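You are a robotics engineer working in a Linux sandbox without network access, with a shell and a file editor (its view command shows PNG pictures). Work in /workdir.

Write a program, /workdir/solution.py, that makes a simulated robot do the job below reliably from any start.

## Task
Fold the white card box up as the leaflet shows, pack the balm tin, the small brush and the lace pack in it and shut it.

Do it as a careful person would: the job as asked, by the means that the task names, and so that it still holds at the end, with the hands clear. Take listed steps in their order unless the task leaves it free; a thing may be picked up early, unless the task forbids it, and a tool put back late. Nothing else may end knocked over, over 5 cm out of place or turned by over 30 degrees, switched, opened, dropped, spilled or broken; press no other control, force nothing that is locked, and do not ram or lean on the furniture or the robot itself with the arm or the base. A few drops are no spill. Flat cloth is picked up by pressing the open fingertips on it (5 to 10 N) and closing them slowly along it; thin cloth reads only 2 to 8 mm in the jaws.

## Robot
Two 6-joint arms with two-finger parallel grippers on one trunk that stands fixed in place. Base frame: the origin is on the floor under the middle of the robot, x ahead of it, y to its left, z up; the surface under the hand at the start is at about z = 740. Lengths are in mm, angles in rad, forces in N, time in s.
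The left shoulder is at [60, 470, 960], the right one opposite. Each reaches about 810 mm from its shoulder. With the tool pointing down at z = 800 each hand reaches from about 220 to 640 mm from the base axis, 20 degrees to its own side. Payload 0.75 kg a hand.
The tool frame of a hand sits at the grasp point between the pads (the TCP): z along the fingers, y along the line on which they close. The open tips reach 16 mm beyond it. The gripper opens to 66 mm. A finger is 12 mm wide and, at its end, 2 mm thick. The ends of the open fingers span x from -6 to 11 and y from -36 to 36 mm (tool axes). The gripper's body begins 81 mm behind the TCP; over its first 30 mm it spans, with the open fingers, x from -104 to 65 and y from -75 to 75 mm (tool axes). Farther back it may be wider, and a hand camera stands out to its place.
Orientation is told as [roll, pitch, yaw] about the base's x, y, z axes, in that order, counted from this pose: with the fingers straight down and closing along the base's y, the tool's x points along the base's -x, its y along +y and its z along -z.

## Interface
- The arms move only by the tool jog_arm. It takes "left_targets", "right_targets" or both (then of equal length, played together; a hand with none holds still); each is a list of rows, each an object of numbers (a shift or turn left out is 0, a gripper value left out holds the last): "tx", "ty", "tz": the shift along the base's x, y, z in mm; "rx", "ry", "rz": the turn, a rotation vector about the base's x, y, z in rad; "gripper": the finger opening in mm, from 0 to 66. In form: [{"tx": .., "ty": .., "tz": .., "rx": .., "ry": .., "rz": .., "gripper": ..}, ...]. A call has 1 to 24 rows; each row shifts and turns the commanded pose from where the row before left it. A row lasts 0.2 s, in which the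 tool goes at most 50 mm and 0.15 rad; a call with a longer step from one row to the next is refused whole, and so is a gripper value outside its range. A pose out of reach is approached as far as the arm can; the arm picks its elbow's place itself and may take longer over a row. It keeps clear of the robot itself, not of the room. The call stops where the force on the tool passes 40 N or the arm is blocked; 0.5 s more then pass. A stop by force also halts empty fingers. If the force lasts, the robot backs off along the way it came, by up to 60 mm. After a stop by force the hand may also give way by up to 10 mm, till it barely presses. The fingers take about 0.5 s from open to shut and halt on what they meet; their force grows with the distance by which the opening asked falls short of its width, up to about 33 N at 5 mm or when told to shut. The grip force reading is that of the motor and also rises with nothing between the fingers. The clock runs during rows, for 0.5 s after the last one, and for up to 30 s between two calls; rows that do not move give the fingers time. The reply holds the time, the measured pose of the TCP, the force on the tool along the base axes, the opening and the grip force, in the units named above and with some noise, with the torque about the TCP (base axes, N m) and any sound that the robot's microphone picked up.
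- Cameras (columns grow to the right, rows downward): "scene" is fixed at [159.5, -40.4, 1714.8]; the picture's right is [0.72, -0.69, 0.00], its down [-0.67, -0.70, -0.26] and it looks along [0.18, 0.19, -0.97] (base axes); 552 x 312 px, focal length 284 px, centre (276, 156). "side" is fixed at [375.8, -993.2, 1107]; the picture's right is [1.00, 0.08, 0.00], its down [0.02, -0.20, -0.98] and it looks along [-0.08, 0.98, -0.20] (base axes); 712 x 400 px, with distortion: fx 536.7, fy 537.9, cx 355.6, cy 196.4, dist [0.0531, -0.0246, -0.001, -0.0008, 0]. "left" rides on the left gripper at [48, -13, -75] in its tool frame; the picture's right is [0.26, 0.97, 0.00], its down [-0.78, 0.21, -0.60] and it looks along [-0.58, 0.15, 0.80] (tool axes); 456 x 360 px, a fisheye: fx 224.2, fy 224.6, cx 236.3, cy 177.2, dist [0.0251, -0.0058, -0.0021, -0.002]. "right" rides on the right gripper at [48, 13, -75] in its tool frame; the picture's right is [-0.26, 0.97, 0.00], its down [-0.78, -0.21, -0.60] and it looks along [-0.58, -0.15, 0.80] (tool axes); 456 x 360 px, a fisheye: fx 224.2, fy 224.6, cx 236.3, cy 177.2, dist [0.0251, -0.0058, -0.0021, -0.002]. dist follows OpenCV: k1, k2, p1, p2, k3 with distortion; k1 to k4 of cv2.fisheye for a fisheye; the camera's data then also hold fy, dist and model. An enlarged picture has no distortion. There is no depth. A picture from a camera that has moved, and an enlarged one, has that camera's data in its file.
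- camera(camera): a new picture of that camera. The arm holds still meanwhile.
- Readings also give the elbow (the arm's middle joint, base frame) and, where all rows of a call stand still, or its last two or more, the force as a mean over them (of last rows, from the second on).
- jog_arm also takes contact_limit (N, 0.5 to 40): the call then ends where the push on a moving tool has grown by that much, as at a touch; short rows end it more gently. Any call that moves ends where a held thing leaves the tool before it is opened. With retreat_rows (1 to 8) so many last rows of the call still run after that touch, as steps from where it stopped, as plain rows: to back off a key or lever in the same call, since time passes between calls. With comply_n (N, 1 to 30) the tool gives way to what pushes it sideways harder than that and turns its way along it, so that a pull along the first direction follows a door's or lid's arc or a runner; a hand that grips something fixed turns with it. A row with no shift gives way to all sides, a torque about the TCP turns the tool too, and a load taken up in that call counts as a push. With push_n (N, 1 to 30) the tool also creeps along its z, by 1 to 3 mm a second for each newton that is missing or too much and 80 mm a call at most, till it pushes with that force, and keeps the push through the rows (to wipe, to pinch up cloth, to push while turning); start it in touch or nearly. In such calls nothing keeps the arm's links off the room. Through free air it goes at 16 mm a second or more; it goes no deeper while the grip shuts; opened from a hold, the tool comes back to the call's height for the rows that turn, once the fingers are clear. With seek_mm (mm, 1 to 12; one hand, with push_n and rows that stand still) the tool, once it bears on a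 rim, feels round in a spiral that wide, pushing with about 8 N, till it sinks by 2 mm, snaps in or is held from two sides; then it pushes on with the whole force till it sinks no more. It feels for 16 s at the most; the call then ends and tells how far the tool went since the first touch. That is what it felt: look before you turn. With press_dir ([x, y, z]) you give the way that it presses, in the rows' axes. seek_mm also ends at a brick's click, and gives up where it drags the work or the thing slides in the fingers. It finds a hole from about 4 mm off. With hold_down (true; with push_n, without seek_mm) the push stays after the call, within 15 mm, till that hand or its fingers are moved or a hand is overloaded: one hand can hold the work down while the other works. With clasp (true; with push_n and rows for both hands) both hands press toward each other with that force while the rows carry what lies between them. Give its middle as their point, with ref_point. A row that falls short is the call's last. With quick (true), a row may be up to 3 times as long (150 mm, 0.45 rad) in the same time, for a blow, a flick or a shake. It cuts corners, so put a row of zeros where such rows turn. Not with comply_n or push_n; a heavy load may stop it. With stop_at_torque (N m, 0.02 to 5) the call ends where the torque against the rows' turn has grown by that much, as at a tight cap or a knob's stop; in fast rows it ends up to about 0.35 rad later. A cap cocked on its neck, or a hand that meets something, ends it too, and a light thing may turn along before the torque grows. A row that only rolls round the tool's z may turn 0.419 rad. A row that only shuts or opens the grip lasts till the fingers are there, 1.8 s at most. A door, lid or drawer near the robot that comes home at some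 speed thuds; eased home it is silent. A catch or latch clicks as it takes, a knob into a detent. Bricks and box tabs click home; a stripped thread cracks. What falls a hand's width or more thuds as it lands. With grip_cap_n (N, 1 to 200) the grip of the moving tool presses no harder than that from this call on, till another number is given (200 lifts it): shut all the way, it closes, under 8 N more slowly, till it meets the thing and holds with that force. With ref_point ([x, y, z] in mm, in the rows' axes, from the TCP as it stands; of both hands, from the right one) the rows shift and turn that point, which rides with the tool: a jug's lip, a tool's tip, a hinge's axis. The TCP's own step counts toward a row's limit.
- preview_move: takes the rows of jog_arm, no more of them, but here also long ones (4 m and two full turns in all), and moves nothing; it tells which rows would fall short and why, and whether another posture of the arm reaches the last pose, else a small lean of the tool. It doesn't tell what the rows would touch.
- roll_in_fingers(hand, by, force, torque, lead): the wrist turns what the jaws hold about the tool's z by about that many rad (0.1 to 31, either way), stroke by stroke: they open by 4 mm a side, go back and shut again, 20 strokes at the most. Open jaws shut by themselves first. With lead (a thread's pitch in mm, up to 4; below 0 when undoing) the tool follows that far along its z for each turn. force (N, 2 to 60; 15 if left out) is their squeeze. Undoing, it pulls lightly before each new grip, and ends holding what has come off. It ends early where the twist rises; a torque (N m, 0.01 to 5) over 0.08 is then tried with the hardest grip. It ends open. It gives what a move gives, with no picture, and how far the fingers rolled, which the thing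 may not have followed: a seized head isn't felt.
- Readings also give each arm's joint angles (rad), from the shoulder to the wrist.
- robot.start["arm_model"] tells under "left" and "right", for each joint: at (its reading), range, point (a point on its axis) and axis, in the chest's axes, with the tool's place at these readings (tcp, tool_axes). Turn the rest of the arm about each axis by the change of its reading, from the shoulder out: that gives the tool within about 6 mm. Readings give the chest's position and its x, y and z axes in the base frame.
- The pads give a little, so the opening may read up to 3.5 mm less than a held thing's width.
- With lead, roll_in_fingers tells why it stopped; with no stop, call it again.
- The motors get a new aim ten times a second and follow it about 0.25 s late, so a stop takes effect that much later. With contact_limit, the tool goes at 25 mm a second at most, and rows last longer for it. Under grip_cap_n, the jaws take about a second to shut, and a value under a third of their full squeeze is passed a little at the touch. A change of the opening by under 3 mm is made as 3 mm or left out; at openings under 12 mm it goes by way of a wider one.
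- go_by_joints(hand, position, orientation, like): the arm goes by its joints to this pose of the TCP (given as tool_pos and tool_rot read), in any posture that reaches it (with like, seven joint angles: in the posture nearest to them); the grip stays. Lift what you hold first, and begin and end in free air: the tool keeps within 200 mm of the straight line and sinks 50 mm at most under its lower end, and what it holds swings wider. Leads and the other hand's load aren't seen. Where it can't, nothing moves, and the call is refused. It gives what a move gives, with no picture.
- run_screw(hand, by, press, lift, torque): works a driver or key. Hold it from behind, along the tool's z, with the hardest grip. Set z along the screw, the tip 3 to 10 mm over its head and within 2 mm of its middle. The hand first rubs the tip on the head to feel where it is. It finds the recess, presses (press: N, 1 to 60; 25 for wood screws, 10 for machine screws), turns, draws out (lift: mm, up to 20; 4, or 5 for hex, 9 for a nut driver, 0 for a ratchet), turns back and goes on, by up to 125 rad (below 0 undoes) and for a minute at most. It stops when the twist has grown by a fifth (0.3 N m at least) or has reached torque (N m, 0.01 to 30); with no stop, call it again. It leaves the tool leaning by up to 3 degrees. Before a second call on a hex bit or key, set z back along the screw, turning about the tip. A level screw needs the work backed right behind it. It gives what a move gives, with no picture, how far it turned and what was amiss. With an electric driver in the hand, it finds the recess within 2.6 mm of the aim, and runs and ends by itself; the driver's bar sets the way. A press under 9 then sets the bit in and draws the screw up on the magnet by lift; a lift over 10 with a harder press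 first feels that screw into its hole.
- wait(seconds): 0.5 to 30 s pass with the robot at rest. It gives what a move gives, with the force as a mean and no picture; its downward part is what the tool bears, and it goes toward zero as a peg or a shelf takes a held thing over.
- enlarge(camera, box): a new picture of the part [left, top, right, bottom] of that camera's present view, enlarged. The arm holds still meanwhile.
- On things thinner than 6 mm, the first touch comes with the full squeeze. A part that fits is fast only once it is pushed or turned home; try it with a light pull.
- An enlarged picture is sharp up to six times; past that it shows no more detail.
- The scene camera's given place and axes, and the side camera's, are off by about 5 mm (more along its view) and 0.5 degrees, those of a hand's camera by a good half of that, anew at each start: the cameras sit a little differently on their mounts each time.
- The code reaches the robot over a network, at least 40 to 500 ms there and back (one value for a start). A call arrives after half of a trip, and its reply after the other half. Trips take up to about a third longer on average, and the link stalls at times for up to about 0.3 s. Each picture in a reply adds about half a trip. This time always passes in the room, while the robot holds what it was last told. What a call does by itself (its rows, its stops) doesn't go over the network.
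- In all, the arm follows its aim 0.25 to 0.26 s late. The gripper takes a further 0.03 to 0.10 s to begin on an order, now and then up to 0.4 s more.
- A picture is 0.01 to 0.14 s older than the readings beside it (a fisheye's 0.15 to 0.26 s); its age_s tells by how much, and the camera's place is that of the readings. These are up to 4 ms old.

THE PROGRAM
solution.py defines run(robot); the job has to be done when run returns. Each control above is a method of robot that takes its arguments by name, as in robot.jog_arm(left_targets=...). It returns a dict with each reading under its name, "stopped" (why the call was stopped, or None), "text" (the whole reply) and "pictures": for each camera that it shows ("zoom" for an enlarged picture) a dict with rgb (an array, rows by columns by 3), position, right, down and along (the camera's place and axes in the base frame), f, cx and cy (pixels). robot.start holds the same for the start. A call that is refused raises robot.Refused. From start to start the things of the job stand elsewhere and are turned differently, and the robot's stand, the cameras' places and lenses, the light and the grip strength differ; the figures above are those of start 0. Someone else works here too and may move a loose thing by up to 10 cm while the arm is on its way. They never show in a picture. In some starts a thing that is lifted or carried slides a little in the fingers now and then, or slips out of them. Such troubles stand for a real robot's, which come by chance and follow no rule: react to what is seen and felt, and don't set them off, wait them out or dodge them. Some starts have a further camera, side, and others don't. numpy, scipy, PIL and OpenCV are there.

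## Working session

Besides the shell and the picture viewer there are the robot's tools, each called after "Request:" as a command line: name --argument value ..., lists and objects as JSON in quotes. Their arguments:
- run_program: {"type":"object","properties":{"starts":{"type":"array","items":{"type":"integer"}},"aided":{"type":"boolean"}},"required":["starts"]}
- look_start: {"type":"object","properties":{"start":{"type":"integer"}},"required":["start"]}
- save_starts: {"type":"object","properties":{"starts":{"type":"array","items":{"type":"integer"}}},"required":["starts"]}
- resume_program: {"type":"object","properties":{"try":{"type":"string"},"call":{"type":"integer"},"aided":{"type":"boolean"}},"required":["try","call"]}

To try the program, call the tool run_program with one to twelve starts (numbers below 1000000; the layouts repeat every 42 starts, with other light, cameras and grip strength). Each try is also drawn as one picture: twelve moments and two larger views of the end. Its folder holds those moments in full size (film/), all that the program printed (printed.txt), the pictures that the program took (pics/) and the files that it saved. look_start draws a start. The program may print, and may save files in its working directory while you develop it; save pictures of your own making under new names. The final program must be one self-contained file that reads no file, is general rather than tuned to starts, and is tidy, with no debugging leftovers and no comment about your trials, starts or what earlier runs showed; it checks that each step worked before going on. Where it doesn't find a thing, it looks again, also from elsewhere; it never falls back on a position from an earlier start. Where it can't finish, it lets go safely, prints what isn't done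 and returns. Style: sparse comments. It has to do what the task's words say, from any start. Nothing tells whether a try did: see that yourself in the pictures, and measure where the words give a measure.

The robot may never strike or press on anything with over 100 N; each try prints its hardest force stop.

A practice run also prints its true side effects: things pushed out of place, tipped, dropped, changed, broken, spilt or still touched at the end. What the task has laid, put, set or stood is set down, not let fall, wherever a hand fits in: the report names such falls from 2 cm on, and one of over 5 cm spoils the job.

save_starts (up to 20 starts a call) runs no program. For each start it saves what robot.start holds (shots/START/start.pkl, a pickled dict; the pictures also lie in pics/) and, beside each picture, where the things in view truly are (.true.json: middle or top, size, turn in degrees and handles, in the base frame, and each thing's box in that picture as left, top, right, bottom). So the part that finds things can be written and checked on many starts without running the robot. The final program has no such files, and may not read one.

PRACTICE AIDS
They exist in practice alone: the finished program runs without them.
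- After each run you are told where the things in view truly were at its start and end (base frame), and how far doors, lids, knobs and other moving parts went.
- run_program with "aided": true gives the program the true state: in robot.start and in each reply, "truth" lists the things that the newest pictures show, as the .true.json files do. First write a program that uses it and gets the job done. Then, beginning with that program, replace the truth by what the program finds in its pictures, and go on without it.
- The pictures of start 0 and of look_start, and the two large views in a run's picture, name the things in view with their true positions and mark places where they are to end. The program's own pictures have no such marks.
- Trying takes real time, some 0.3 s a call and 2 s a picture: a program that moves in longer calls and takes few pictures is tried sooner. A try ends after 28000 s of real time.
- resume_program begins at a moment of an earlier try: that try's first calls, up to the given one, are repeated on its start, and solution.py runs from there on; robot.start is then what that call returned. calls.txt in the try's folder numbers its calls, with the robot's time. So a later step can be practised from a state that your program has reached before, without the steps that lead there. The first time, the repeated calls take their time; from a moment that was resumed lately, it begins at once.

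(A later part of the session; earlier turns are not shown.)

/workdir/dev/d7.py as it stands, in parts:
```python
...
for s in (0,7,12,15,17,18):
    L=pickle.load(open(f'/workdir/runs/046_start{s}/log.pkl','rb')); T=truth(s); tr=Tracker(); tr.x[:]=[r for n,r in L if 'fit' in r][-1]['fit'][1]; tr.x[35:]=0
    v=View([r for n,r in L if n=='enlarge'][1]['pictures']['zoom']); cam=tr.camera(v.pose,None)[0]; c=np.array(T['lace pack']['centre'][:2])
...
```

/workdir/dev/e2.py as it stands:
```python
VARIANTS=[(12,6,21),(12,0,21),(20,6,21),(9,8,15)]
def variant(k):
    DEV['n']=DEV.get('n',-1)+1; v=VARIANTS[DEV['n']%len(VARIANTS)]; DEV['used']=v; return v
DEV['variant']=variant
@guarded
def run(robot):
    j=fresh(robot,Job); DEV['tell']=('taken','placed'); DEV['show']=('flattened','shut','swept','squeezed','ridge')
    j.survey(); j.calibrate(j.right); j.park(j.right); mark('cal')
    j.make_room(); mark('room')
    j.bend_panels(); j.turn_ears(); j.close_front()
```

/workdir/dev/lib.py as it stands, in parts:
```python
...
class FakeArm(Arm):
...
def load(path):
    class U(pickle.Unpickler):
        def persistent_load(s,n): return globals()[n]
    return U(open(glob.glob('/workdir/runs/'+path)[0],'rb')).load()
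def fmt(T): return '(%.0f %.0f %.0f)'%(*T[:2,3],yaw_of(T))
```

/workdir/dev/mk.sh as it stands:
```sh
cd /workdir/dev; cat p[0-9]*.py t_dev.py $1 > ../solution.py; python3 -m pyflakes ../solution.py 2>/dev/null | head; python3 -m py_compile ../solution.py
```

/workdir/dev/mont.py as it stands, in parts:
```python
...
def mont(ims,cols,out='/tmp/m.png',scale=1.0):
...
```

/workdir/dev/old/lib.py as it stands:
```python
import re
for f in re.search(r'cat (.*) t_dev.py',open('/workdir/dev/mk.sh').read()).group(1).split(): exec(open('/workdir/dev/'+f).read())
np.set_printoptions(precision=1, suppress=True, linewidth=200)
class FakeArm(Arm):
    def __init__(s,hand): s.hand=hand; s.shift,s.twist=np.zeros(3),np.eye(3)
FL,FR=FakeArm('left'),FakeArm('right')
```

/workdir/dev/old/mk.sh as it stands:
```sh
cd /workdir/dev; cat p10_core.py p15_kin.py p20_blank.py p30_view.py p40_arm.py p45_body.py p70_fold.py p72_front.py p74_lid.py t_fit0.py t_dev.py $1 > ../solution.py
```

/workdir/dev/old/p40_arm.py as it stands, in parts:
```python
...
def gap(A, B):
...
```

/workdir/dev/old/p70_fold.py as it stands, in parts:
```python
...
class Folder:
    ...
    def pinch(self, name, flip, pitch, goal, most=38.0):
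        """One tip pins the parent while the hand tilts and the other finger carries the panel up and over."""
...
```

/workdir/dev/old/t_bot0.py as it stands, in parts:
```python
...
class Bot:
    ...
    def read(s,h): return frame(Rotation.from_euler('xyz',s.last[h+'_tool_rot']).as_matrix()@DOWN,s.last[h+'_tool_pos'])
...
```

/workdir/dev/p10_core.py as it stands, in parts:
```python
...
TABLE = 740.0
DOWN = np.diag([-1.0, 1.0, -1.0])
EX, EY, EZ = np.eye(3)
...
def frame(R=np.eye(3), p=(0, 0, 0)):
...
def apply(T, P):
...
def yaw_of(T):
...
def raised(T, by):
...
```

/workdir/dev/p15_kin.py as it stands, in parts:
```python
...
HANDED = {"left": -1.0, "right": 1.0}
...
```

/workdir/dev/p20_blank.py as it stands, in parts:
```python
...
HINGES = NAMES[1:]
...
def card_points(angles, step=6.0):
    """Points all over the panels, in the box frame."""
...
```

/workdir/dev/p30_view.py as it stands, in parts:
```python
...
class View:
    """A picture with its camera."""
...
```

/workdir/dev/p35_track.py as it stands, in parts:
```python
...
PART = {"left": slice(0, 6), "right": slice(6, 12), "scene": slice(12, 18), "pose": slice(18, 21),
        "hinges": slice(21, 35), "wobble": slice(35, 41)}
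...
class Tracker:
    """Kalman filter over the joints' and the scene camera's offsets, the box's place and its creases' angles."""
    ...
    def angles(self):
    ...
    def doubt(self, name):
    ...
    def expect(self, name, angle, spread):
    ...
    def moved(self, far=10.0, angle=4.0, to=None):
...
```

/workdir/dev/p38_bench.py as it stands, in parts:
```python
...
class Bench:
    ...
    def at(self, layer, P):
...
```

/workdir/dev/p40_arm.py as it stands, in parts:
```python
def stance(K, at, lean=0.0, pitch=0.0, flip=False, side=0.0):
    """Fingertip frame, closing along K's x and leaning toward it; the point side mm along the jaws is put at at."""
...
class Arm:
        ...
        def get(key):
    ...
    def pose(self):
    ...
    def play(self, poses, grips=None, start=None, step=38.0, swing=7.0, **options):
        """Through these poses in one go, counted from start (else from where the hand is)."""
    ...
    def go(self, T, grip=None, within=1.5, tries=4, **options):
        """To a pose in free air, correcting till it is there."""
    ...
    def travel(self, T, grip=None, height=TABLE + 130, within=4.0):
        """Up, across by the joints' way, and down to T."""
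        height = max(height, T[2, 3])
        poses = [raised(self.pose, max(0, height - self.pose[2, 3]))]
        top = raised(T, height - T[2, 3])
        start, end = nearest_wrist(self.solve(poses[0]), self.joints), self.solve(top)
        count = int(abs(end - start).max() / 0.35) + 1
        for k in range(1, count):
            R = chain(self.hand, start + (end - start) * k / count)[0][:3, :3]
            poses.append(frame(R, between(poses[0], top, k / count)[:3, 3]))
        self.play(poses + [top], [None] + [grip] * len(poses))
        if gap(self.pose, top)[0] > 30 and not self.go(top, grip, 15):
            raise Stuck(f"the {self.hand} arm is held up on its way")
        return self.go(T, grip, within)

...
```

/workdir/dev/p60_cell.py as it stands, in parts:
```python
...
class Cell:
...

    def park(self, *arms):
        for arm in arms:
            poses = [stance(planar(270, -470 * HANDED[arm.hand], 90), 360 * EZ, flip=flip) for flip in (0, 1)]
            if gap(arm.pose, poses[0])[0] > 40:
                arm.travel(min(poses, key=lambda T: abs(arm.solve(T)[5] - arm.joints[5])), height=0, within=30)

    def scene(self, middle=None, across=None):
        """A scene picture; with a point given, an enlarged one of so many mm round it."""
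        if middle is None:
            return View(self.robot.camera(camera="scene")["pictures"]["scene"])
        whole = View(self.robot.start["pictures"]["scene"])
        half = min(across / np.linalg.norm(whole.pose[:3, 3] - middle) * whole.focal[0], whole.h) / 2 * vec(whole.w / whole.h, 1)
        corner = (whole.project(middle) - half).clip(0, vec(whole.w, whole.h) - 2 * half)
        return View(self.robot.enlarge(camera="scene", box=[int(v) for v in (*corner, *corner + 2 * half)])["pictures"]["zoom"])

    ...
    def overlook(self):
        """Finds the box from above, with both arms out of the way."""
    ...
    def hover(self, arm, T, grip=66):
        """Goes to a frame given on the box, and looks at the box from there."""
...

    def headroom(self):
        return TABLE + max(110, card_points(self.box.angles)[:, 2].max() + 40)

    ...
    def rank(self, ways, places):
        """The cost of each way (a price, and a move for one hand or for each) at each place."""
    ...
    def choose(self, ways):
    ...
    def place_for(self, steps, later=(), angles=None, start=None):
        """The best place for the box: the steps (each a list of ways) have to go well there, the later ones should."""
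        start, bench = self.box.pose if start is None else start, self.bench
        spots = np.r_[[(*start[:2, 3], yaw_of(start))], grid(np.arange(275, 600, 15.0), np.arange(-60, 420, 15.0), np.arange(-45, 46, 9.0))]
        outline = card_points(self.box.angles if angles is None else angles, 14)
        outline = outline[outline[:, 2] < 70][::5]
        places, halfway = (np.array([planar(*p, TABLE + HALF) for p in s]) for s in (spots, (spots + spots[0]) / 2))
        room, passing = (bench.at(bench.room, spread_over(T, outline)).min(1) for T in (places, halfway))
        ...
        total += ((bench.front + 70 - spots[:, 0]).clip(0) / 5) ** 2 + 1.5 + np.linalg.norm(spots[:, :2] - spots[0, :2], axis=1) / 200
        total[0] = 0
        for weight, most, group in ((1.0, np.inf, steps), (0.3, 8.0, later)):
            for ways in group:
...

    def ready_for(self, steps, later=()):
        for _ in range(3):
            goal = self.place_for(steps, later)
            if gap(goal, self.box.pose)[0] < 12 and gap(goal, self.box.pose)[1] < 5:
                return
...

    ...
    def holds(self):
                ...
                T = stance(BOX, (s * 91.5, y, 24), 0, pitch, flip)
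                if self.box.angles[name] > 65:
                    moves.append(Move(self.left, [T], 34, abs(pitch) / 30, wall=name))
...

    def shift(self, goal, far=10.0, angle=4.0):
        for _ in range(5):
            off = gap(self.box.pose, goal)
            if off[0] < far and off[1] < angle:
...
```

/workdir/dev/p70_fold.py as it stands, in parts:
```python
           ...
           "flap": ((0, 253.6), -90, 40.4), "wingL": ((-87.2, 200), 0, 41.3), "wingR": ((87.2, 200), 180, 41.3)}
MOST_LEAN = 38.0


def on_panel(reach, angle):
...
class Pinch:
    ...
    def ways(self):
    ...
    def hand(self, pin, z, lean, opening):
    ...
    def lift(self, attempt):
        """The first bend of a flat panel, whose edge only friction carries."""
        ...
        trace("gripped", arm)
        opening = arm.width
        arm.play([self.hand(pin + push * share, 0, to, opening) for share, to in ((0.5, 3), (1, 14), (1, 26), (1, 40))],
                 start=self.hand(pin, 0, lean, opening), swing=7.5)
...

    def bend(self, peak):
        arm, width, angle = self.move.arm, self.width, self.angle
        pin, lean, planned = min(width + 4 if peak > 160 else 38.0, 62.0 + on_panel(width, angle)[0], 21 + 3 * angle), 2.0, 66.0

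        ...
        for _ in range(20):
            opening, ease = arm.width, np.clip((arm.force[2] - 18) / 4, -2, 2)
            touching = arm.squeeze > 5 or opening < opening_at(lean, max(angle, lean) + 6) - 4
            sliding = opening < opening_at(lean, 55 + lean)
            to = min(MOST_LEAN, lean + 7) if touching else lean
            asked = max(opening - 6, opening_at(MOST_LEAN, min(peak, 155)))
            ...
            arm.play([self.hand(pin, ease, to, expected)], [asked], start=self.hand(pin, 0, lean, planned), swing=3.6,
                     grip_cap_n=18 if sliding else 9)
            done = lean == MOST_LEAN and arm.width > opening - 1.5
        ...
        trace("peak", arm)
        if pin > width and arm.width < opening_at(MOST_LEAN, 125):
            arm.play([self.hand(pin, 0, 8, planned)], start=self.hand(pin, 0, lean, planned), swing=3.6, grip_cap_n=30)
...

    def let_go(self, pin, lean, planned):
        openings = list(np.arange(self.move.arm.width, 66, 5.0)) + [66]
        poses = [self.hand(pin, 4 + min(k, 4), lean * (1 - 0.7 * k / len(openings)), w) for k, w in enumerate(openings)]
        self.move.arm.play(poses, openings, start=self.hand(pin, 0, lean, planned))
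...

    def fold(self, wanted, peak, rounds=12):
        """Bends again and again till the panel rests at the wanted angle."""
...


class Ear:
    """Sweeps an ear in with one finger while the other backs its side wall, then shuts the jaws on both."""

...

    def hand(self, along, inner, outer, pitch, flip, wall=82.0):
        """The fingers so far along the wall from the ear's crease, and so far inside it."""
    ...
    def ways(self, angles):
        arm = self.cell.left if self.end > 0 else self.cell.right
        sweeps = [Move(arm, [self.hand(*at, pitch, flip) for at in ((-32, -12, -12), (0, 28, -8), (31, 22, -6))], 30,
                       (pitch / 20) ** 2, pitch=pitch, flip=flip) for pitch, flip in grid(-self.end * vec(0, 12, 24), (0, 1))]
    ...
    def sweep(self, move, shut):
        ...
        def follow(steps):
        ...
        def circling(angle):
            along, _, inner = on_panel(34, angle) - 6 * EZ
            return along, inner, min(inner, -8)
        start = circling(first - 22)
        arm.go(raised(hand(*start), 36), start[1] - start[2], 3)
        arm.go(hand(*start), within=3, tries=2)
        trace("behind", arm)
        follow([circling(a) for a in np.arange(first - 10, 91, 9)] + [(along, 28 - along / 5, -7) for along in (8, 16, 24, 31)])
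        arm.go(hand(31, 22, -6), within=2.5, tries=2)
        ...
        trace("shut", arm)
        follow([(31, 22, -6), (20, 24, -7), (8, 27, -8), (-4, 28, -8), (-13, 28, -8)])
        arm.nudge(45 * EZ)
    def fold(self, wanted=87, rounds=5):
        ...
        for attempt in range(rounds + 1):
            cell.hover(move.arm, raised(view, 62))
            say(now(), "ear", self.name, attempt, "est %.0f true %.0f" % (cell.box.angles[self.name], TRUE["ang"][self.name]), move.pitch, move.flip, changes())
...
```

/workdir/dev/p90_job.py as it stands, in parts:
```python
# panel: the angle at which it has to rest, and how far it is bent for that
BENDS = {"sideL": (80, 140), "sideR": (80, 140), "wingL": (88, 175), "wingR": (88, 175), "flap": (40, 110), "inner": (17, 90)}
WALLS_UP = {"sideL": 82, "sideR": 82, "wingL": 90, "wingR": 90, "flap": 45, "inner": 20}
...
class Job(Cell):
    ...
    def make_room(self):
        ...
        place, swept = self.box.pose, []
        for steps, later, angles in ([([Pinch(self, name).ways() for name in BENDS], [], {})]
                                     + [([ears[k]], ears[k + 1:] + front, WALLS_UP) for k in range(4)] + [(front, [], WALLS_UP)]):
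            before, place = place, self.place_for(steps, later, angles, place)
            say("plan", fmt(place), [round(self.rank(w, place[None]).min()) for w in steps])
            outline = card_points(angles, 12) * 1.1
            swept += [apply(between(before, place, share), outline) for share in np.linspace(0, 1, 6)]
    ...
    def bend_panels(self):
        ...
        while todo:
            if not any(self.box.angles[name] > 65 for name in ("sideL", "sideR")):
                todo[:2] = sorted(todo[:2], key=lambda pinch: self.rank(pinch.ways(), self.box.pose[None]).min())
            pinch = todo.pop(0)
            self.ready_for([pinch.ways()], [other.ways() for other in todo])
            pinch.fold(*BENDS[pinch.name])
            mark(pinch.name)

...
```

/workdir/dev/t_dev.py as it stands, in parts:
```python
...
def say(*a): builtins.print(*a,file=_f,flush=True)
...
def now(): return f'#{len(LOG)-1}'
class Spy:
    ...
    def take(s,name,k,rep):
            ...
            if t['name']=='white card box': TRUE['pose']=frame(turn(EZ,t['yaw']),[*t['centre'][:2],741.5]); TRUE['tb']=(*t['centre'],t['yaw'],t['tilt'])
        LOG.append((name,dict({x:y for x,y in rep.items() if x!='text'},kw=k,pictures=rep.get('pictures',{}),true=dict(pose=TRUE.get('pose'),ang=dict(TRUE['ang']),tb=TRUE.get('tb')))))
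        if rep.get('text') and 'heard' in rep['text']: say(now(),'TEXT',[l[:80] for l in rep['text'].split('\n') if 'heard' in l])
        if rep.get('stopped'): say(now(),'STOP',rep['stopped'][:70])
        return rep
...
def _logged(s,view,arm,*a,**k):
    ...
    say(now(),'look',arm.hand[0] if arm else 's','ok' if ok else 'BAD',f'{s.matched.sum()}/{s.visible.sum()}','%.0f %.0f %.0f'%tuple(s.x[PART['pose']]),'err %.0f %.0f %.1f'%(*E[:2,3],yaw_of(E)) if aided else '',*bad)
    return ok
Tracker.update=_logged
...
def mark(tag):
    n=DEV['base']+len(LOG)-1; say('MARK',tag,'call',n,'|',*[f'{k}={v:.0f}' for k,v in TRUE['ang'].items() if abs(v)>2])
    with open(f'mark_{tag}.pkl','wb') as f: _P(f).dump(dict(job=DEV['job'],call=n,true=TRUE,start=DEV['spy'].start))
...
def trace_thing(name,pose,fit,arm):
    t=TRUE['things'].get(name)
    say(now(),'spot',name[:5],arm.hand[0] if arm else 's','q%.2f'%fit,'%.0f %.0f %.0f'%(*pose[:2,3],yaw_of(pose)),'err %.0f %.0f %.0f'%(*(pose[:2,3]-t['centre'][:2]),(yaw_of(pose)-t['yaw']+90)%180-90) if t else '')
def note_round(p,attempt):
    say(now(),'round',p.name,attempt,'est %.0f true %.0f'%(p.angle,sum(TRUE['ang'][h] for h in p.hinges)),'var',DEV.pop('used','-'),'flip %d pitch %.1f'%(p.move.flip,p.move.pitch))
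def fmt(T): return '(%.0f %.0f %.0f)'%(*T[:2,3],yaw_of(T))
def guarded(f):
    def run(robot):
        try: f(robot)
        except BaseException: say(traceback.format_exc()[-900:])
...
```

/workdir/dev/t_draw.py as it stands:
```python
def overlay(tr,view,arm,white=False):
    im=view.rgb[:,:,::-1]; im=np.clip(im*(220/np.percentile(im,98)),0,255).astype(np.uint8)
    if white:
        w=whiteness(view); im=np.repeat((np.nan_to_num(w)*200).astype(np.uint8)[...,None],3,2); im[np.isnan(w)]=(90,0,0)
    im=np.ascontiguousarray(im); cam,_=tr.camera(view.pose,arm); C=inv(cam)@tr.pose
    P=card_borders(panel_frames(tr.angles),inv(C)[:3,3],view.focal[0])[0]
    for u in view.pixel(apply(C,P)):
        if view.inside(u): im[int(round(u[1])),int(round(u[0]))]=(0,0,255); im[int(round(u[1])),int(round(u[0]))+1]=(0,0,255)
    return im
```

```bash
cd /workdir/dev; cat > ov.py <<'E'
# ov.py run cols scale idx...: pictures with the fitted outline
exec(open('lib.py').read())
L=pickle.load(open(glob.glob('/workdir/runs/'+sys.argv[1]+'*')[0]+'/log.pkl','rb')); ims=[]
for i in sys.argv[4:]:
    r=L[int(i)][1]; v=View(list(r['pictures'].values())[0])
    if 'fit' in r:
        tr=Tracker(); tr.x[:]=r['fit'][1]; a=r['fit'][2]; arm=None
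        if a: arm=FakeArm(a[0],tr.x[PART[a[0]]]); arm.joints,arm.lens,arm.mount=a[1:]
        im=overlay(tr,v,arm)
    else: im=np.ascontiguousarray(np.clip(v.rgb[:,:,::-1]*(220/np.percentile(v.rgb,98)),0,255).astype(np.uint8))
    im=cv2.resize(im,(456,int(456*im.shape[0]/im.shape[1])),interpolation=cv2.INTER_AREA); cv2.putText(im,'#'+i,(3,22),0,0.8,(0,255,255),2); ims.append(im)
mont(ims,int(sys.argv[2]),scale=float(sys.argv[3]))
E
python3 ov.py 047_start0 3 0.9 928 1161 1249 1258 1260 1264; tail -n 30 ../runs/047_start6/out.txt | head -12 | cut -c1-140;  grep -E "round|STOP" ../runs/047_start12/out.txt | awk '/round/{if($3!=p){printf "\n%s:",$3;p=$3}; printf " %s/%s",$6,$8; if($10!="-")printf "%s%s%s",$10,$11,$12} /STOP/{printf " STOP"}'
```

```text
plan (365 60 -9) [1]
plan (365 60 -9) [2]
plan (365 60 -9) [3]
plan (380 105 0) [4, 6]
#48 spot balm  r q0.78 434 -8 -8 err -1 2 71
#52 taken [0.  1.7 5.2] w50.2 g20 Fz3 
#63 placed [1.2 4.3 7.4] w50.2 g20 Fz3 
st):
  File "solution.py", line 1747, in run
    try: f(robot)
         ~^^^^^^^
  File "solution.py", line 1759, in run
 STOP
sideL: -0/0 0/16(12,6,21) 24/26(12,0,21) 39/39 64/63 70/70 74/74 74/74 75/75 75/75 75/75 74/75 75/75
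sideR: 0/1 17/17(20,6,21) 22/22 27/28 33/34 38/40 61/62 68/69 71/71 71/73 73/74 73/74 74/75
wingL: 0/0 STOP 14/0(9,8,15) 12/1 15/1 11/1 16/1 13/1 13/1 11/1 10/1 17/1 14/1 13/1
wingR: 0/1 8/1(12,6,21) -2/1(12,0,21) STOP -1/1(20,6,21) -5/1(9,8,15) -3/1(12,6,21) -2/2(12,0,21) STOP -2/2(20,6,21) -4/1(9,8,15) -6/1(12,6,21) -3/1(12,0,21) 23/18(20,6,21) 31/25
flap: -0/1 -10/3(9,8,15) 34/28(12,6,21) 61/41
inner: 1/0 0/1(12,0,21) 11/14(20,6,21) 17/20
```

View /tmp/m.png

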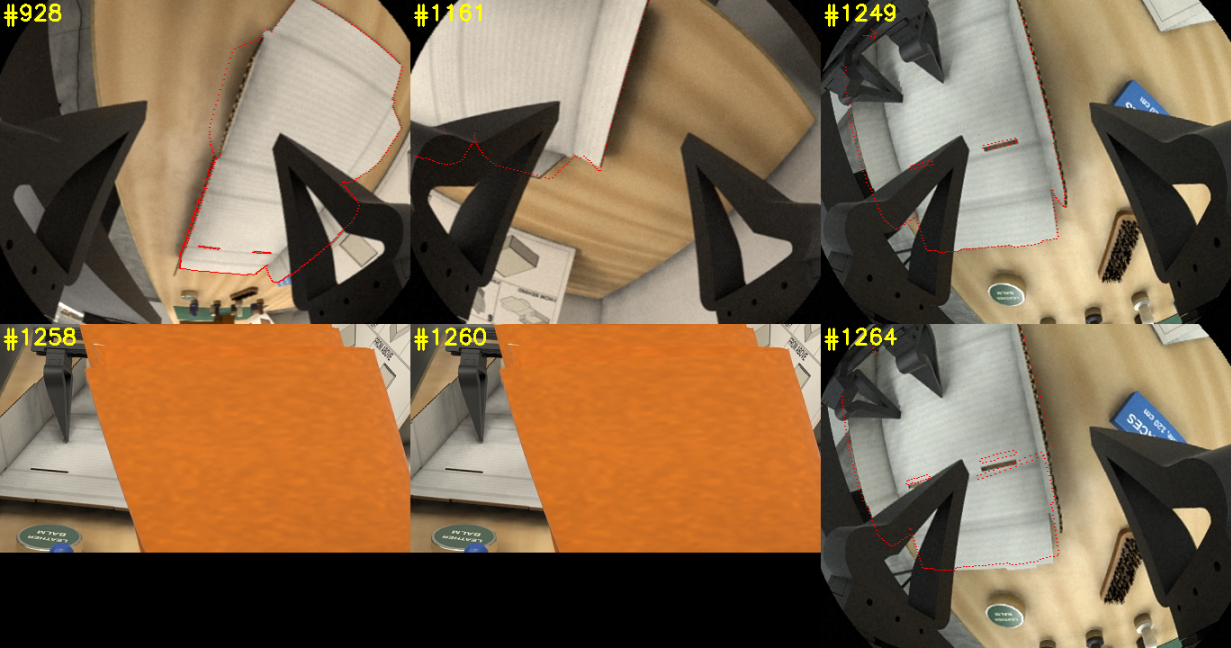

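```bash
cd /workdir/dev; cat d4.py; python3 d4.py 047_start6 right 63 70
```

```text
exec(open('lib.py').read())
L=pickle.load(open(glob.glob(f'/workdir/runs/{sys.argv[1]}')[0]+'/log.pkl','rb')); h=sys.argv[2]
for i in range(int(sys.argv[3]),int(sys.argv[4])+1):
    n,r=L[i]
    if h+'_tool_pos' in r: print(i,len(r['kw'].get(h+'_targets',[])),np.array(r[h+'_tool_pos']),np.array(r[h+'_joint angles'])[[0,1,3,4,5,6]].round(2).tolist(),np.array(r[h+'_ft_force']),(r['stopped'] or '')[:200])
63 1 [ 518.5 -129.2  763.2] [0.61, 0.85, 1.27, 0.14, 0.77, 2.62] [-3.5 -2.1  2.7] 
64 1 [ 518.1 -130.2  762.8] [0.61, 0.85, 1.27, 0.13, 0.77, 2.62] [-0.6 -1.2  0.8] 
65 2 [ 514.3 -132.   803.2] [0.61, 0.78, 1.26, 0.12, 0.88, 2.64] [-0.1  0.1 -4.7] 
66 24 [ 521.9 -129.1 1071.8] [0.61, 0.8, 0.29, 0.09, 1.79, 2.75] [-7.4 -5.1 -2.3] 
67 12 [ 412.2 -281.7 1092.5] [0.48, 0.04, 1.43, 0.02, 1.52, 3.05] [8.1 3.8 3.2] 
68 7 [ 406.5 -291.9 1094.1] [0.47, 0.0, 1.46, 0.02, 1.52, 3.06] [7.4 2.9 2.3] 
69 7 [ 401.  -303.  1096.1] [0.44, -0.02, 1.49, 0.02, 1.53, 3.06] [7.5 3.8 2.3] 
70 6 [ 395.1 -314.7 1098.3] [0.42, -0.05, 1.51, 0.02, 1.54, 3.06] [7.8 4.3 3.3] 
```

```bash
cd /workdir/dev; cat > ed.py <<'E'
def sub(f,a,b):
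    f='/workdir/dev/'+f; s=open(f).read(); assert a in s,(f,a[:60]); open(f,'w').write(s.replace(a,b))
def cut(f,a,b,new):
    f='/workdir/dev/'+f; s=open(f).read(); i=s.index(a); j=s.index(b,i+1) if b else len(s); open(f,'w').write(s[:i]+new+s[j:])
E
python3 - <<'E'
from ed import *
sub('p40_arm.py','''        height = max(height, T[2, 3])
        poses = [raised(self.pose, max(0, height - self.pose[2, 3]))]
        top = raised(T, height - T[2, 3])
''','''        first, top = (raised(P, max(0, height - P[2, 3])) for P in (self.pose, T))
        poses = [first]
''')
cut('p60_cell.py','    def park','    def scene','''    def park(self, *arms):
        for arm in arms:
            T = frame(DOWN, (270, -470 * HANDED[arm.hand], TABLE + 360))
            if gap(arm.pose, T)[0] > 40:
                arm.travel(T, None, self.headroom() + 40, 30)

''')
sub('p60_cell.py','np.arange(-45, 46, 9.0))]','yaws)]')
sub('p60_cell.py','''        spots = np.r_''','''        angles = self.box.angles if angles is None else angles
        yaws = np.arange(-45, 46, 9.0) if max(angles.get("sideL", 0), angles.get("sideR", 0)) > 60 else [yaw_of(start)]
        spots = np.r_''')
sub('p60_cell.py','card_points(self.box.angles if angles is None else angles, 14)','card_points(angles, 14)')
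sub('p60_cell.py','        total[0] = 0\n','        total[0] = ((3 - room[0]).clip(0) / 4) ** 2\n')
sub('p60_cell.py','if self.box.angles[name] > 65:','if self.box.angles[name] > 60:')
cut('p60_cell.py','    def ready_for','    def pin','''    def ready_for(self, steps, later=(), enough=0.0):
        """Shifts the box to where these steps go well, unless they cost no more than enough where it is."""
        room = self.bench.at(self.bench.room, apply(self.box.pose, card_points(self.box.angles, 14))).min()
        if room > 3 and sum(self.rank(ways, self.box.pose[None]).min() for ways in steps) < enough:
            return False
        goal = self.place_for(steps, later)
        far, angle = gap(goal, self.box.pose)
        if far > 12 or angle > 5:
            say(now(), "shift", fmt(self.box.pose), fmt(goal), round(DEV["total"], 1))
            self.shift(goal)
        return far > 12 or angle > 5

''')
sub('p60_cell.py','for _ in range(5):\n            off','for _ in range(3):\n            off')
sub('p60_cell.py','''    def headroom''','''    def inspect(self, arm, hinges, views):
        """Looks from one of these frames after the other, till the hinges' angles are known."""
        for T in views:
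            self.hover(arm, T)
            if max(map(self.box.doubt, hinges)) < 3.5 * len(hinges):
                return
        self.overlook()

    def headroom''')
# pinch
sub('p70_fold.py','pin, lean, planned = min(width + 4 if peak > 160 else 38.0, 62.0 + on_panel(width, angle)[0], 21 + 3 * angle), 2.0, 66.0','pin, lean, planned = min(46.0, 62.0 + on_panel(width, angle)[0]), 2.0, 66.0')
sub('p70_fold.py','''            opening, ease = arm.width, np.clip((arm.force[2] - 18) / 4, -2, 2)
''','''            opening = arm.width
''')
sub('p70_fold.py','''            to = min(MOST_LEAN''','''            ease = np.clip((arm.force[2] - (24 if sliding else 20)) / 4, -2, 2)
            to = min(MOST_LEAN''')
sub('p70_fold.py','grip_cap_n=18 if sliding else 9','grip_cap_n=22 if sliding else 11')
sub('p70_fold.py','if pin > width and','if peak > 160 and pin > width and')
sub('p70_fold.py','4 + min(k, 4), lean','1.5 + 6 * (k / len(openings)) ** 2, lean')
cut('p70_fold.py','    def fold(self, wanted, peak','class Ear','''    def fold(self, wanted, peak, later, rounds=16):
        """Bends again and again till the panel rests at the wanted angle."""
        cell = self.cell
        for attempt in range(rounds + 1):
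            if attempt == 0:
                cell.ready_for([self.ways()], later, 2.5)
            self.move, = cell.choose(self.ways())
            cell.inspect(self.move.arm, self.hinges, [stance(self.crease, (x, 0, 100), flip=self.move.flip) @ frame(p=60 * EX) for x in (55, -60)])
            note_round(self, attempt)
            first = self.angle
            if first >= wanted or attempt == rounds:
                return first
            if cell.ready_for([self.ways()], later, 4):
                continue
            self.move.arm.play([self.hand(62 + on_panel(self.width, first)[0], z, 0, 66) for z in (95, on_panel(self.width, first)[2] + 25)])
            self.let_go(*(self.lift(attempt) if first < 9 else self.bend(peak)))
            peak += 4 * (first > wanted - 15)
            cell.box.moved(8, 2.5)
            for hinge in self.hinges:
                cell.box.expect(hinge, min(first + 14, wanted) / len(self.hinges), 16 / len(self.hinges))


''')
sub('p70_fold.py','''            along, _, inner = on_panel(34, angle) - 6 * EZ
            return along, inner, min(inner, -8)
        start = circling(first - 22)''','''            along, _, inner = on_panel(46, angle) + (-9, 0, np.interp(angle - first, (0, 25), (-8, 2)))
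            return along, inner, min(inner, -8)
        start = circling(first - 10)''')
sub('p70_fold.py','''np.arange(first - 10, 91, 9)] + [(along, 28 - along / 5, -7) for along in (8, 16, 24, 31)])''','''np.arange(first - 2, 91, 7)] + SWEEP)''')
sub('p70_fold.py','''follow([(31, 22, -6), (20, 24, -7), (8, 27, -8), (-4, 28, -8), (-13, 28, -8)])''','''follow(SWEEP[::-1] + [(-12, 44, -8)])''')
sub('p70_fold.py','MOST_LEAN = 38.0\n','MOST_LEAN = 38.0\nSWEEP = [(0, 46, -7), (9, 42, -7), (17, 37, -7), (24, 30, -7), (31, 22, -6)]\n')
sub('p70_fold.py','((-32, -12, -12), (0, 28, -8), (31, 22, -6))','((-54, -16, -16), (-9, 46, -8), (31, 22, -6))')
sub('p70_fold.py','''            cell.hover(move.arm, raised(view, 62))''','''            cell.hover(move.arm, raised(view, 75) @ frame(p=40 * EX))''')
sub('p70_fold.py','''        arm.go(raised(hand(*start), 36), start[1] - start[2], 3)''','''        arm.play([raised(hand(*start), 60)], [start[1] - start[2]])
        arm.go(raised(hand(*start), 32), within=3)''')
sub('p90_job.py','"sideL": (80, 140), "sideR": (80, 140)','"sideL": (81, 150), "sideR": (81, 150)')
sub('p90_job.py','''            self.ready_for([pinch.ways()], [other.ways() for other in todo])
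            pinch.fold(*BENDS[pinch.name])
''','''            pinch.fold(*BENDS[pinch.name], [other.ways() for other in todo])
            end_rounds(pinch)
''')
sub('p90_job.py','> 65 for','> 60 for')
sub('p90_job.py','[], {})]','[], {"sideL": 61})]')
sub('p90_job.py','outline = card_points(angles, 12) * 1.1','outline = card_points(angles if later else {}, 12) * 1.1')
sub('p90_job.py','            say("plan", fmt(place), [round(self.rank(w, place[None]).min()) for w in steps])\n','')
cut('t_dev.py','def note_round','def fmt','''def note_round(p,attempt):
    t=sum(TRUE['ang'][h] for h in p.hinges); u=DEV.pop('used',None)
    DEV.setdefault('rounds',[now()]).append('%.0f'%p.angle+('/%.0f'%t if TRUE['things'] and abs(t-p.angle)>2.5 else '')+('%s'%(u,) if u else '').replace(' ',''))
    DEV.setdefault('from',p.cell.box.pose)
def end_rounds(p): say(p.name,*DEV.pop('rounds'),now(),'f%d p%.1f'%(p.move.flip,p.move.pitch),fmt(DEV.pop('from')),fmt(p.cell.box.pose))
''')
cut('t_dev.py','    bad=[f','    return ok','''    bad=[f"{n} {s.angles[n]:.0f}/{T[n]:.0f}?{s.doubt(n):.0f}" for n in HINGES if aided and abs(s.angles[n]-T[n])>max(7,2.5*s.doubt(n))]
    if not ok or DEV.get('looks') or (bad and bad!=DEV.get('bad')): say(now(),'look',arm.hand[0] if arm else 's','ok' if ok else 'BAD',f'{s.matched.sum()}/{s.visible.sum()}','err %.0f %.0f %.0f'%(*E[:2,3],yaw_of(E)) if aided else '',*bad)
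    DEV['bad']=bad
''')
sub('t_dev.py',"say('MARK',tag,'call',n,'|',*[f'{k}={v:.0f}' for k,v in TRUE['ang'].items() if abs(v)>2])","say('MARK',tag,n)")
sub('t_dev.py',"rep['stopped'][:70]","rep['stopped'][15:52]")
sub('t_dev.py',"    say(now(),'spot',","    if fit<0.55 or DEV.get('spots'): say(now(),'spot',")
sub('e2.py','VARIANTS=[(12,6,21),(12,0,21),(20,6,21),(9,8,15)]','VARIANTS=[(20,6,21),(30,6,21),(20,12,21),(26,0,26)]')
sub('e2.py',"DEV['tell']=('taken','placed'); DEV['show']=('flattened','shut','swept','squeezed','ridge')","DEV['cam']='scene'; DEV['show']=('shut','swept','squeezed','ridge')")
E
sh mk.sh e2.py
```

```text
(no output)
```

Request:
run_program --starts '[0,6,12]' --aided true

```text
start 0: the program ran to its end; ended at 2024 s after 1493 calls; force stops 18, the hardest at 49 N; side effects: none; picture: runs/048_start0/film.png
truly, at the start (base frame, mm): white card box middle [341.0, 210.0, 741.0], turned -23.0 degrees; balm tin middle [292.0, -71.0, 750.0], turned 72.0 degrees; white card box inside top [341.0, 211.0, 743.0], turned -23.0 degrees; small brush middle [418.0, -101.0, 750.0], turned -133.0 degrees; lace pack middle [518.0, 9.0, 749.0], turned 121.0 degrees; white card box back wall middle [379.0, 298.0, 741.0], turned to -0.0 degrees (shut 90.0, open 0.0); white card box lid middle [414.0, 382.0, 741.0], turned to -0.0 degrees (shut 90.0, open 0.0); white card box right lid wing middle [513.0, 343.0, 741.0], turned to 0.0 degrees (shut 90.0, open 0.0); white card box right back ear middle [485.0, 252.0, 741.0], turned to 0.0 degrees (shut 90.0, open 0.0); white card box lid flap middle [448.0, 462.0, 741.0], turned to 0.0 degrees (shut 90.0, open 0.0); box leaflet middle [677.0, 257.0, 873.0], turned -88.0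 degrees; white card box left lid wing middle [319.0, 426.0, 741.0], turned to 0.0 degrees (shut 90.0, open 0.0); white card box right side middle [447.0, 164.0, 741.0], turned to 0.0 degrees (shut 90.0, open 0.0); white card box left back ear middle [272.0, 344.0, 741.0], turned to 0.0 degrees (shut 90.0, open 0.0); white card box inner wall middle [281.0, 71.0, 741.0], turned to -0.0 degrees (shut 90.0, open 0.0); white card box left side middle [234.0, 256.0, 741.0], turned to 0.0 degrees (shut 90.0, open 0.0)
truly, at the end (base frame, mm): white card box middle [347.0, 149.0, 742.0], turned 2.0 degrees; balm tin middle [284.0, -180.0, 750.0], turned 170.0 degrees; white card box inside top [347.0, 151.0, 743.0], turned 2.0 degrees; small brush middle [479.0, -181.0, 750.0], turned -150.0 degrees; lace pack middle [594.0, -82.0, 749.0], turned 60.0 degrees; white card box lid flap middle [339.0, 416.0, 757.0], turned to 50.3 degrees (shut 90.0, open 0.0); brown cream jar middle [320.0, -355.0, 760.0], turned -90.0 degrees; white cream jar middle [395.0, -355.0, 760.0], turned -90.0 degrees; white card box left lid wing middle [236.0, 336.0, 742.0], turned to 0.8 degrees (shut 90.0, open 0.0); blue cream dauber middle [320.0, -285.0, 769.0], turned -90.0 degrees; white card box lid middle [342.0, 336.0, 741.0], turned to -0.0 degrees (shut 90.0, open 0.0); white card box right lid wing middle [430.0, 342.0, 760.0], turned to 86.4 degrees (shut 90.0, open 0.0); black cream dauber middle [395.0, -285.0, 769.0], turned -90.0 degrees; white card box left back ear middle [249.0, 241.0, 766.0], turned to 13.8 degrees (shut 90.0, open 0.0); black cream jar middle [470.0, -355.0, 760.0], turned -90.0 degrees; white card box back wall middle [344.0, 245.0, 741.0], turned to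 0.0 degrees (shut 90.0, open 0.0)
truly, parts that move: white card box back wall turns from 90 (shut) to 0 (open) degrees: -0 at the start, -15.1 to 11.4 on the way, 0 at the end; white card box lid turns from 90 (shut) to 0 (open) degrees: -0 at the start, -1 to 11.6 on the way, -0 at the end; white card box right lid wing turns from 90 (shut) to 0 (open) degrees: 0 at the start, 0 to 155.9 on the way, 86.4 at the end; white card box right back ear turns from 90 (shut) to 0 (open) degrees: 0 at the start, -7.8 to 166.7 on the way, 86.7 at the end; white card box lid flap turns from 90 (shut) to 0 (open) degrees: 0 at the start, 0 to 97.6 on the way, 50.3 at the end; white card box left lid wing turns from 90 (shut) to 0 (open) degrees: 0 at the start, -0.2 to 1.4 on the way, 0.8 at the end; white card box right side turns from 90 (shut) to 0 (open) degrees: 0 at the start, 0 to 137.8 on the way, 81.3 at the end; white card box left back ear turns from 90 (shut) to 0 (open) degrees: 0 at the start, -11.1 to 33.2 on the way, 13.8 at the end

start 6: the program ran to its end; ended at 2054 s after 1509 calls; force stops 11, the hardest at 41 N; side effects: none; picture: runs/048_start6/film.png
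truly, at the start (base frame, mm): white card box middle [459.0, 330.0, 741.0], turned 29.0 degrees; balm tin middle [435.0, -10.0, 750.0], turned 101.0 degrees; white card box inside top [458.0, 332.0, 743.0], turned 29.0 degrees; small brush middle [556.0, 62.0, 750.0], turned -171.0 degrees; lace pack middle [609.0, -91.0, 749.0], turned -70.0 degrees; white card box back wall middle [412.0, 415.0, 741.0], turned to -0.0 degrees (shut 90.0, open 0.0); white card box front wall middle [505.0, 246.0, 741.0], turned to -0.0 degrees (shut 90.0, open 0.0); white card box right side middle [561.0, 386.0, 741.0], turned to 0.0 degrees (shut 90.0, open 0.0); blue cream dauber middle [420.0, -185.0, 769.0], turned -90.0 degrees; white card box wall top middle [518.0, 221.0, 741.0], turned to -0.0 degrees (shut 90.0, open 0.0); white card box left side middle [357.0, 275.0, 741.0], turned to 0.0 degrees (shut 90.0, open 0.0); white card box right back ear middle [514.0, 470.0, 741.0], turned to 0.0 degrees (shut 90.0, open 0.0); white card box right front ear middle [607.0, 301.0, 741.0], turned to -0.0 degrees (shut 90.0, open 0.0); white card box inner wall middle [531.0, 197.0, 741.0], turned to 0.0 degrees (shut 90.0, open 0.0); white card box left back ear middle [311.0, 359.0, 741.0], turned to 0.0 degrees (shut 90.0, open 0.0); white card box left front ear middle [404.0, 189.0, 741.0], turned to -0.0 degrees (shut 90.0, open 0.0)
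truly, at the end (base frame, mm): white card box middle [392.0, 110.0, 742.0], turned -2.0 degrees; balm tin middle [359.0, -235.0, 750.0], turned -42.0 degrees; white card box inside top [392.0, 112.0, 743.0], turned -2.0 degrees; small brush middle [628.0, 70.0, 750.0], turned 178.0 degrees; lace pack middle [609.0, -91.0, 749.0], turned -70.0 degrees; white card box lid flap middle [400.0, 374.0, 759.0], turned to 59.3 degrees (shut 90.0, open 0.0); white card box left lid wing middle [312.0, 303.0, 760.0], turned to 95.4 degrees (shut 90.0, open 0.0); white card box lid middle [397.0, 297.0, 742.0], turned to 0.0 degrees (shut 90.0, open 0.0); brown cream jar middle [420.0, -255.0, 760.0], turned -90.0 degrees
truly, parts that move: white card box back wall turns from 90 (shut) to 0 (open) degrees: -0 at the start, -0.8 to 0.9 on the way, -0 at the end; white card box front wall turns from 90 (shut) to 0 (open) degrees: -0 at the start, -3.1 to 0.9 on the way, 0.5 at the end; white card box right side turns from 90 (shut) to 0 (open) degrees: 0 at the start, -0.2 to 139.2 on the way, 65.7 at the end; white card box wall top turns from 90 (shut) to 0 (open) degrees: -0 at the start, -0.8 to 7.3 on the way, 0.5 at the end; white card box left side turns from 90 (shut) to 0 (open) degrees: 0 at the start, 0 to 144.3 on the way, 82 at the end; white card box right back ear turns from 90 (shut) to 0 (open) degrees: 0 at the start, -9.5 to 168.4 on the way, 90.3 at the end; white card box right front ear turns from 90 (shut) to 0 (open) degrees: -0 at the start, -9.5 to 15.9 on the way, 0.7 at the end; white card box inner wall turns from 90 (shut) to 0 (open) degrees: 0 at the start, -0.2 to 53.9 on the way, 25.1 at the end

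start 12: the program ran to its end; ended at 2579 s after 1813 calls; force stops 11, the hardest at 50 N; side effects: none; picture: runs/048_start12/film.png
truly, at the start (base frame, mm): white card box middle [392.0, 300.0, 741.0], turned -7.0 degrees; balm tin middle [303.0, -1.0, 750.0], turned -113.0 degrees; white card box inside top [392.0, 302.0, 743.0], turned -7.0 degrees; small brush middle [383.0, -189.0, 750.0], turned -138.0 degrees; lace pack middle [504.0, -46.0, 749.0], turned 39.0 degrees; white card box back wall middle [404.0, 395.0, 741.0], turned to -0.0 degrees (shut 90.0, open 0.0); white card box left side middle [277.0, 313.0, 741.0], turned to 0.0 degrees (shut 90.0, open 0.0); white card box left back ear middle [288.0, 409.0, 741.0], turned to 0.0 degrees (shut 90.0, open 0.0); white card box front wall middle [381.0, 204.0, 741.0], turned to -0.0 degrees (shut 90.0, open 0.0); white card box right side middle [508.0, 286.0, 741.0], turned to 0.0 degrees (shut 90.0, open 0.0); white card box right back ear middle [519.0, 381.0, 741.0], turned to 0.0 degrees (shut 90.0, open 0.0); white card box wall top middle [378.0, 177.0, 741.0], turned to -0.0 degrees (shut 90.0, open 0.0); white card box lid middle [414.0, 486.0, 741.0], turned to 0.0 degrees (shut 90.0, open 0.0); white card box left front ear middle [266.0, 217.0, 741.0], turned to -0.0 degrees (shut 90.0, open 0.0); white card box inner wall middle [374.0, 149.0, 741.0], turned to 0.0 degrees (shut 90.0, open 0.0); white card box right front ear middle [496.0, 189.0, 741.0], turned to -0.0 degrees (shut 90.0, open 0.0)
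truly, at the end (base frame, mm): white card box middle [318.0, 176.0, 742.0], turned 4.0 degrees; balm tin middle [480.0, -207.0, 750.0], turned -15.0 degrees; white card box inside top [318.0, 178.0, 743.0], turned 4.0 degrees; small brush middle [355.0, -221.0, 750.0], turned 0.0 degrees; lace pack middle [552.0, -115.0, 749.0], turned 58.0 degrees; white card box lid flap middle [300.0, 440.0, 758.0], turned to 56.8 degrees (shut 90.0, open 0.0); white card box left lid wing middle [219.0, 360.0, 760.0], turned to 93.6 degrees (shut 90.0, open 0.0); brown cream jar middle [320.0, -355.0, 760.0], turned -90.0 degrees; white card box right lid wing middle [391.0, 372.0, 760.0], turned to 91.3 degrees (shut 90.0, open 0.0); white card box lid middle [305.0, 363.0, 742.0], turned to -0.0 degrees (shut 90.0, open 0.0); white cream jar middle [395.0, -355.0, 760.0], turned -90.0 degrees; blue cream dauber middle [320.0, -285.0, 769.0], turned -90.0 degrees; white card box left back ear middle [217.0, 265.0, 766.0], turned to 1.3 degrees (shut 90.0, open 0.0); black cream dauber middle [395.0, -285.0, 769.0], turned -90.0 degrees; white card box right back ear middle [390.0, 250.0, 775.0], turned to 88.0 degrees (shut 90.0, open 0.0); white card box back wall middle [312.0, 272.0, 742.0], turned to 0.0 degrees (shut 90.0, open 0.0)
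truly, parts that move: white card box back wall turns from 90 (shut) to 0 (open) degrees: -0 at the start, -0.6 to 0.2 on the way, 0 at the end; white card box left side turns from 90 (shut) to 0 (open) degrees: 0 at the start, 0 to 141 on the way, 81.3 at the end; white card box left back ear turns from 90 (shut) to 0 (open) degrees: 0 at the start, -13.4 to 1.4 on the way, 1.3 at the end; white card box front wall turns from 90 (shut) to 0 (open) degrees: -0 at the start, -0.2 to 1 on the way, -0 at the end; white card box right side turns from 90 (shut) to 0 (open) degrees: 0 at the start, 0 to 138 on the way, 65.5 at the end; white card box right back ear turns from 90 (shut) to 0 (open) degrees: 0 at the start, -8.7 to 168.4 on the way, 88 at the end; white card box wall top turns from 90 (shut) to 0 (open) degrees: -0 at the start, -0.5 to 8.4 on the way, 0.8 at the end; white card box lid turns from 90 (shut) to 0 (open) degrees: 0 at the start, -0.2 to 0.3 on the way, -0 at the end
```

```bash
cd /workdir/runs; for s in 0 6 12; do echo "== $s"; grep -E "^(side|wing|flap|inner)| ear |shift|Error|Stuck|spot" 048_start$s/out.txt | cut -c1-170 | awk '/ ear /{printf "%s %s:%s/%s ",$1,$3,$6,$8; next} /shift/{printf "%s sh%s%s%s ",$1,$6,$7,$8; next} {print}'; echo; grep -c BAD 048_start$s/out.txt; done
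```

```text
== 0
#131 sh(365210-23) #209 sh(365180-28) #246 sh(3801950) sideR #146 0 15(20,6,21) 24 35 36 63 48 75 79 81 81 #392 f1 p-0.5 (371 210 -23) (372 186 -17)
#447 sh(380180-9) sideL #396 -1 -1(30,6,21) 1(20,12,21) 1(26,0,26) 8(20,6,21) 8 18(30,6,21) 31 66/63 79 81 #560 f1 p0.0 (372 185 -17) (416 168 -8)
#564 sh(380180-9) #626 sh(380180-9) wingL #564 -1 -1 0(20,12,21) -1(26,0,26) -0(20,6,21) -0(30,6,21) -1 -1(20,12,21) -1(26,0,26) -1(20,6,21) 1(30,6,21) 0(20,12,21) 1(26,0,26) 1(20,6,21) 2(30,6,21) 0(20,12,2
#768 sh(380180-9) wingR #782 -1 15/19(20,6,21) 32 41/36 68 86 89 #905 f1 p-0.5 (379 182 -8) (342 174 2)
flap #908 -1 14(30,6,21) 29 51 #958 f1 p0.0 (342 174 2) (345 135 3)
inner #961 3/0 13(20,12,21) 16/22 27 #1020 f0 p0.0 (345 134 2) (339 164 3)
#1020 sh(36575-9) #1046 fearR:0/-0 #1061 fearR:92/92 #1079 fearL:-0/-0 #1094 fearL:84/5 #1112 fearL:84/5 #1126 fearL:84/5 #1140 fearL:84/5 #1154 fearL:84/5 #1196 bearL:0/-1 #1213 bearL:84/14 #1232 bearL:84/14 #1250 bearL:84/14 #1265 bearL:84/14 #1281 bearL:84/14 #1282 sh(3501050) #1318 bearR:-1/-0 #1334 bearR:88/87     raise Stuck("the box can't be made out")
<run_path>.Stuck: the box can't be made out

31
== 6
#205 sh(50039018) sideL #84 -0 8(20,6,21) 18(30,6,21) 33/30 37 70 70 69 83 #247 f1 p0.0 (458 328 28) (511 387 18)
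sideR #251 0 2(20,12,21) 2(26,0,26) 3(20,6,21) 2(30,6,21) 2(20,12,21) 1(26,0,26) 19(20,6,21) 28 38 64 74 77 81 81 #554 f1 p-0.5 (510 387 18) (385 393 1)
#554 sh(380390-18) wingL #567 0 4/1(30,6,21) 9/5(20,12,21) 8(26,0,26) 22/20(20,6,21) 57 83 94 #699 f0 p0.5 (378 392 -18) (449 383 -24)
#699 sh(47037527) #803 sh(45533027) wingR #713 0 -3/0(30,6,21) 1(20,12,21) 18(26,0,26) 31 40/36 39/36 60/57 87 87 88 89 #942 f1 p-0.5 (471 376 27) (446 321 32)
#942 sh(440315-27) flap #956 -0 18(20,6,21) 26 31 38 59 #1067 f1 p0.0 (438 314 -27) (411 263 -27)
inner #1070 0 0(30,6,21) 9(20,12,21) 16/20(26,0,26) 23/26 #1143 f0 p0.0 (411 263 -27) (424 304 -27)
#1143 sh(36560-9) #1170 fearR:0/-0 #1215 fearR:94/0 #1216 sh(3801050) #1247 fearL:-0/-7 #1262 fearL:88/90 #1281 bearL:0/-7 #1296 bearL:91/92 #1337 bearR:-0/-1 #1355 bearR:91/91 #1356 sh(3801050) 
26
== 12
sideL #117 -0 0(20,6,21) 1(30,6,21) 1(20,12,21) 1(26,0,26) 1(20,6,21) 14(30,6,21) 28 36/40 71 80 82 #305 f1 p-0.5 (400 301 -7) (502 278 -2)
#305 sh(4552859) #421 sh(4402709) sideR #325 0 19(20,12,21) 28 35 60 61 74 79 80 80 80 81 81 #610 f1 p0.0 (457 283 9) (399 268 7)
wingL #613 -0 4/0(26,0,26) 3/0(20,6,21) 20(30,6,21) 39 77 104/94 #731 f0 p0.0 (399 268 7) (460 271 4)
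wingR #733 -0 19(20,12,21) 22 37 39/36 79 93 #868 f1 p-0.5 (461 270 4) (428 244 17)
flap #871 -0 5/8(26,0,26) 10(20,6,21) 25/28 33 56 #977 f1 p0.0 (430 241 17) (443 207 16)
#977 sh(440210-18) inner #991 0 1(30,6,21) 11(20,12,21) 16/20 22/26 #1074 f0 p0.0 (438 208 -18) (450 261 -19)
#1074 sh(36560-9) #1101 fearR:-0/-1 #1116 fearR:90/91 #1132 fearL:-0/-0 #1147 fearL:84/2 #1172 fearL:100/2 #1242 bearL:0/-1 #1291 bearL:84/1 #1335 bearL:84/1 #1387 bearL:84/1 #1439 bearL:84/1 #1491 bearL:84/1 #1492 sh(3351050) #1549 bearR:-1/-1 #1564 bearR:89/89     raise Stuck("the box can't be made out")
<run_path>.Stuck: the box can't be made out

111
```

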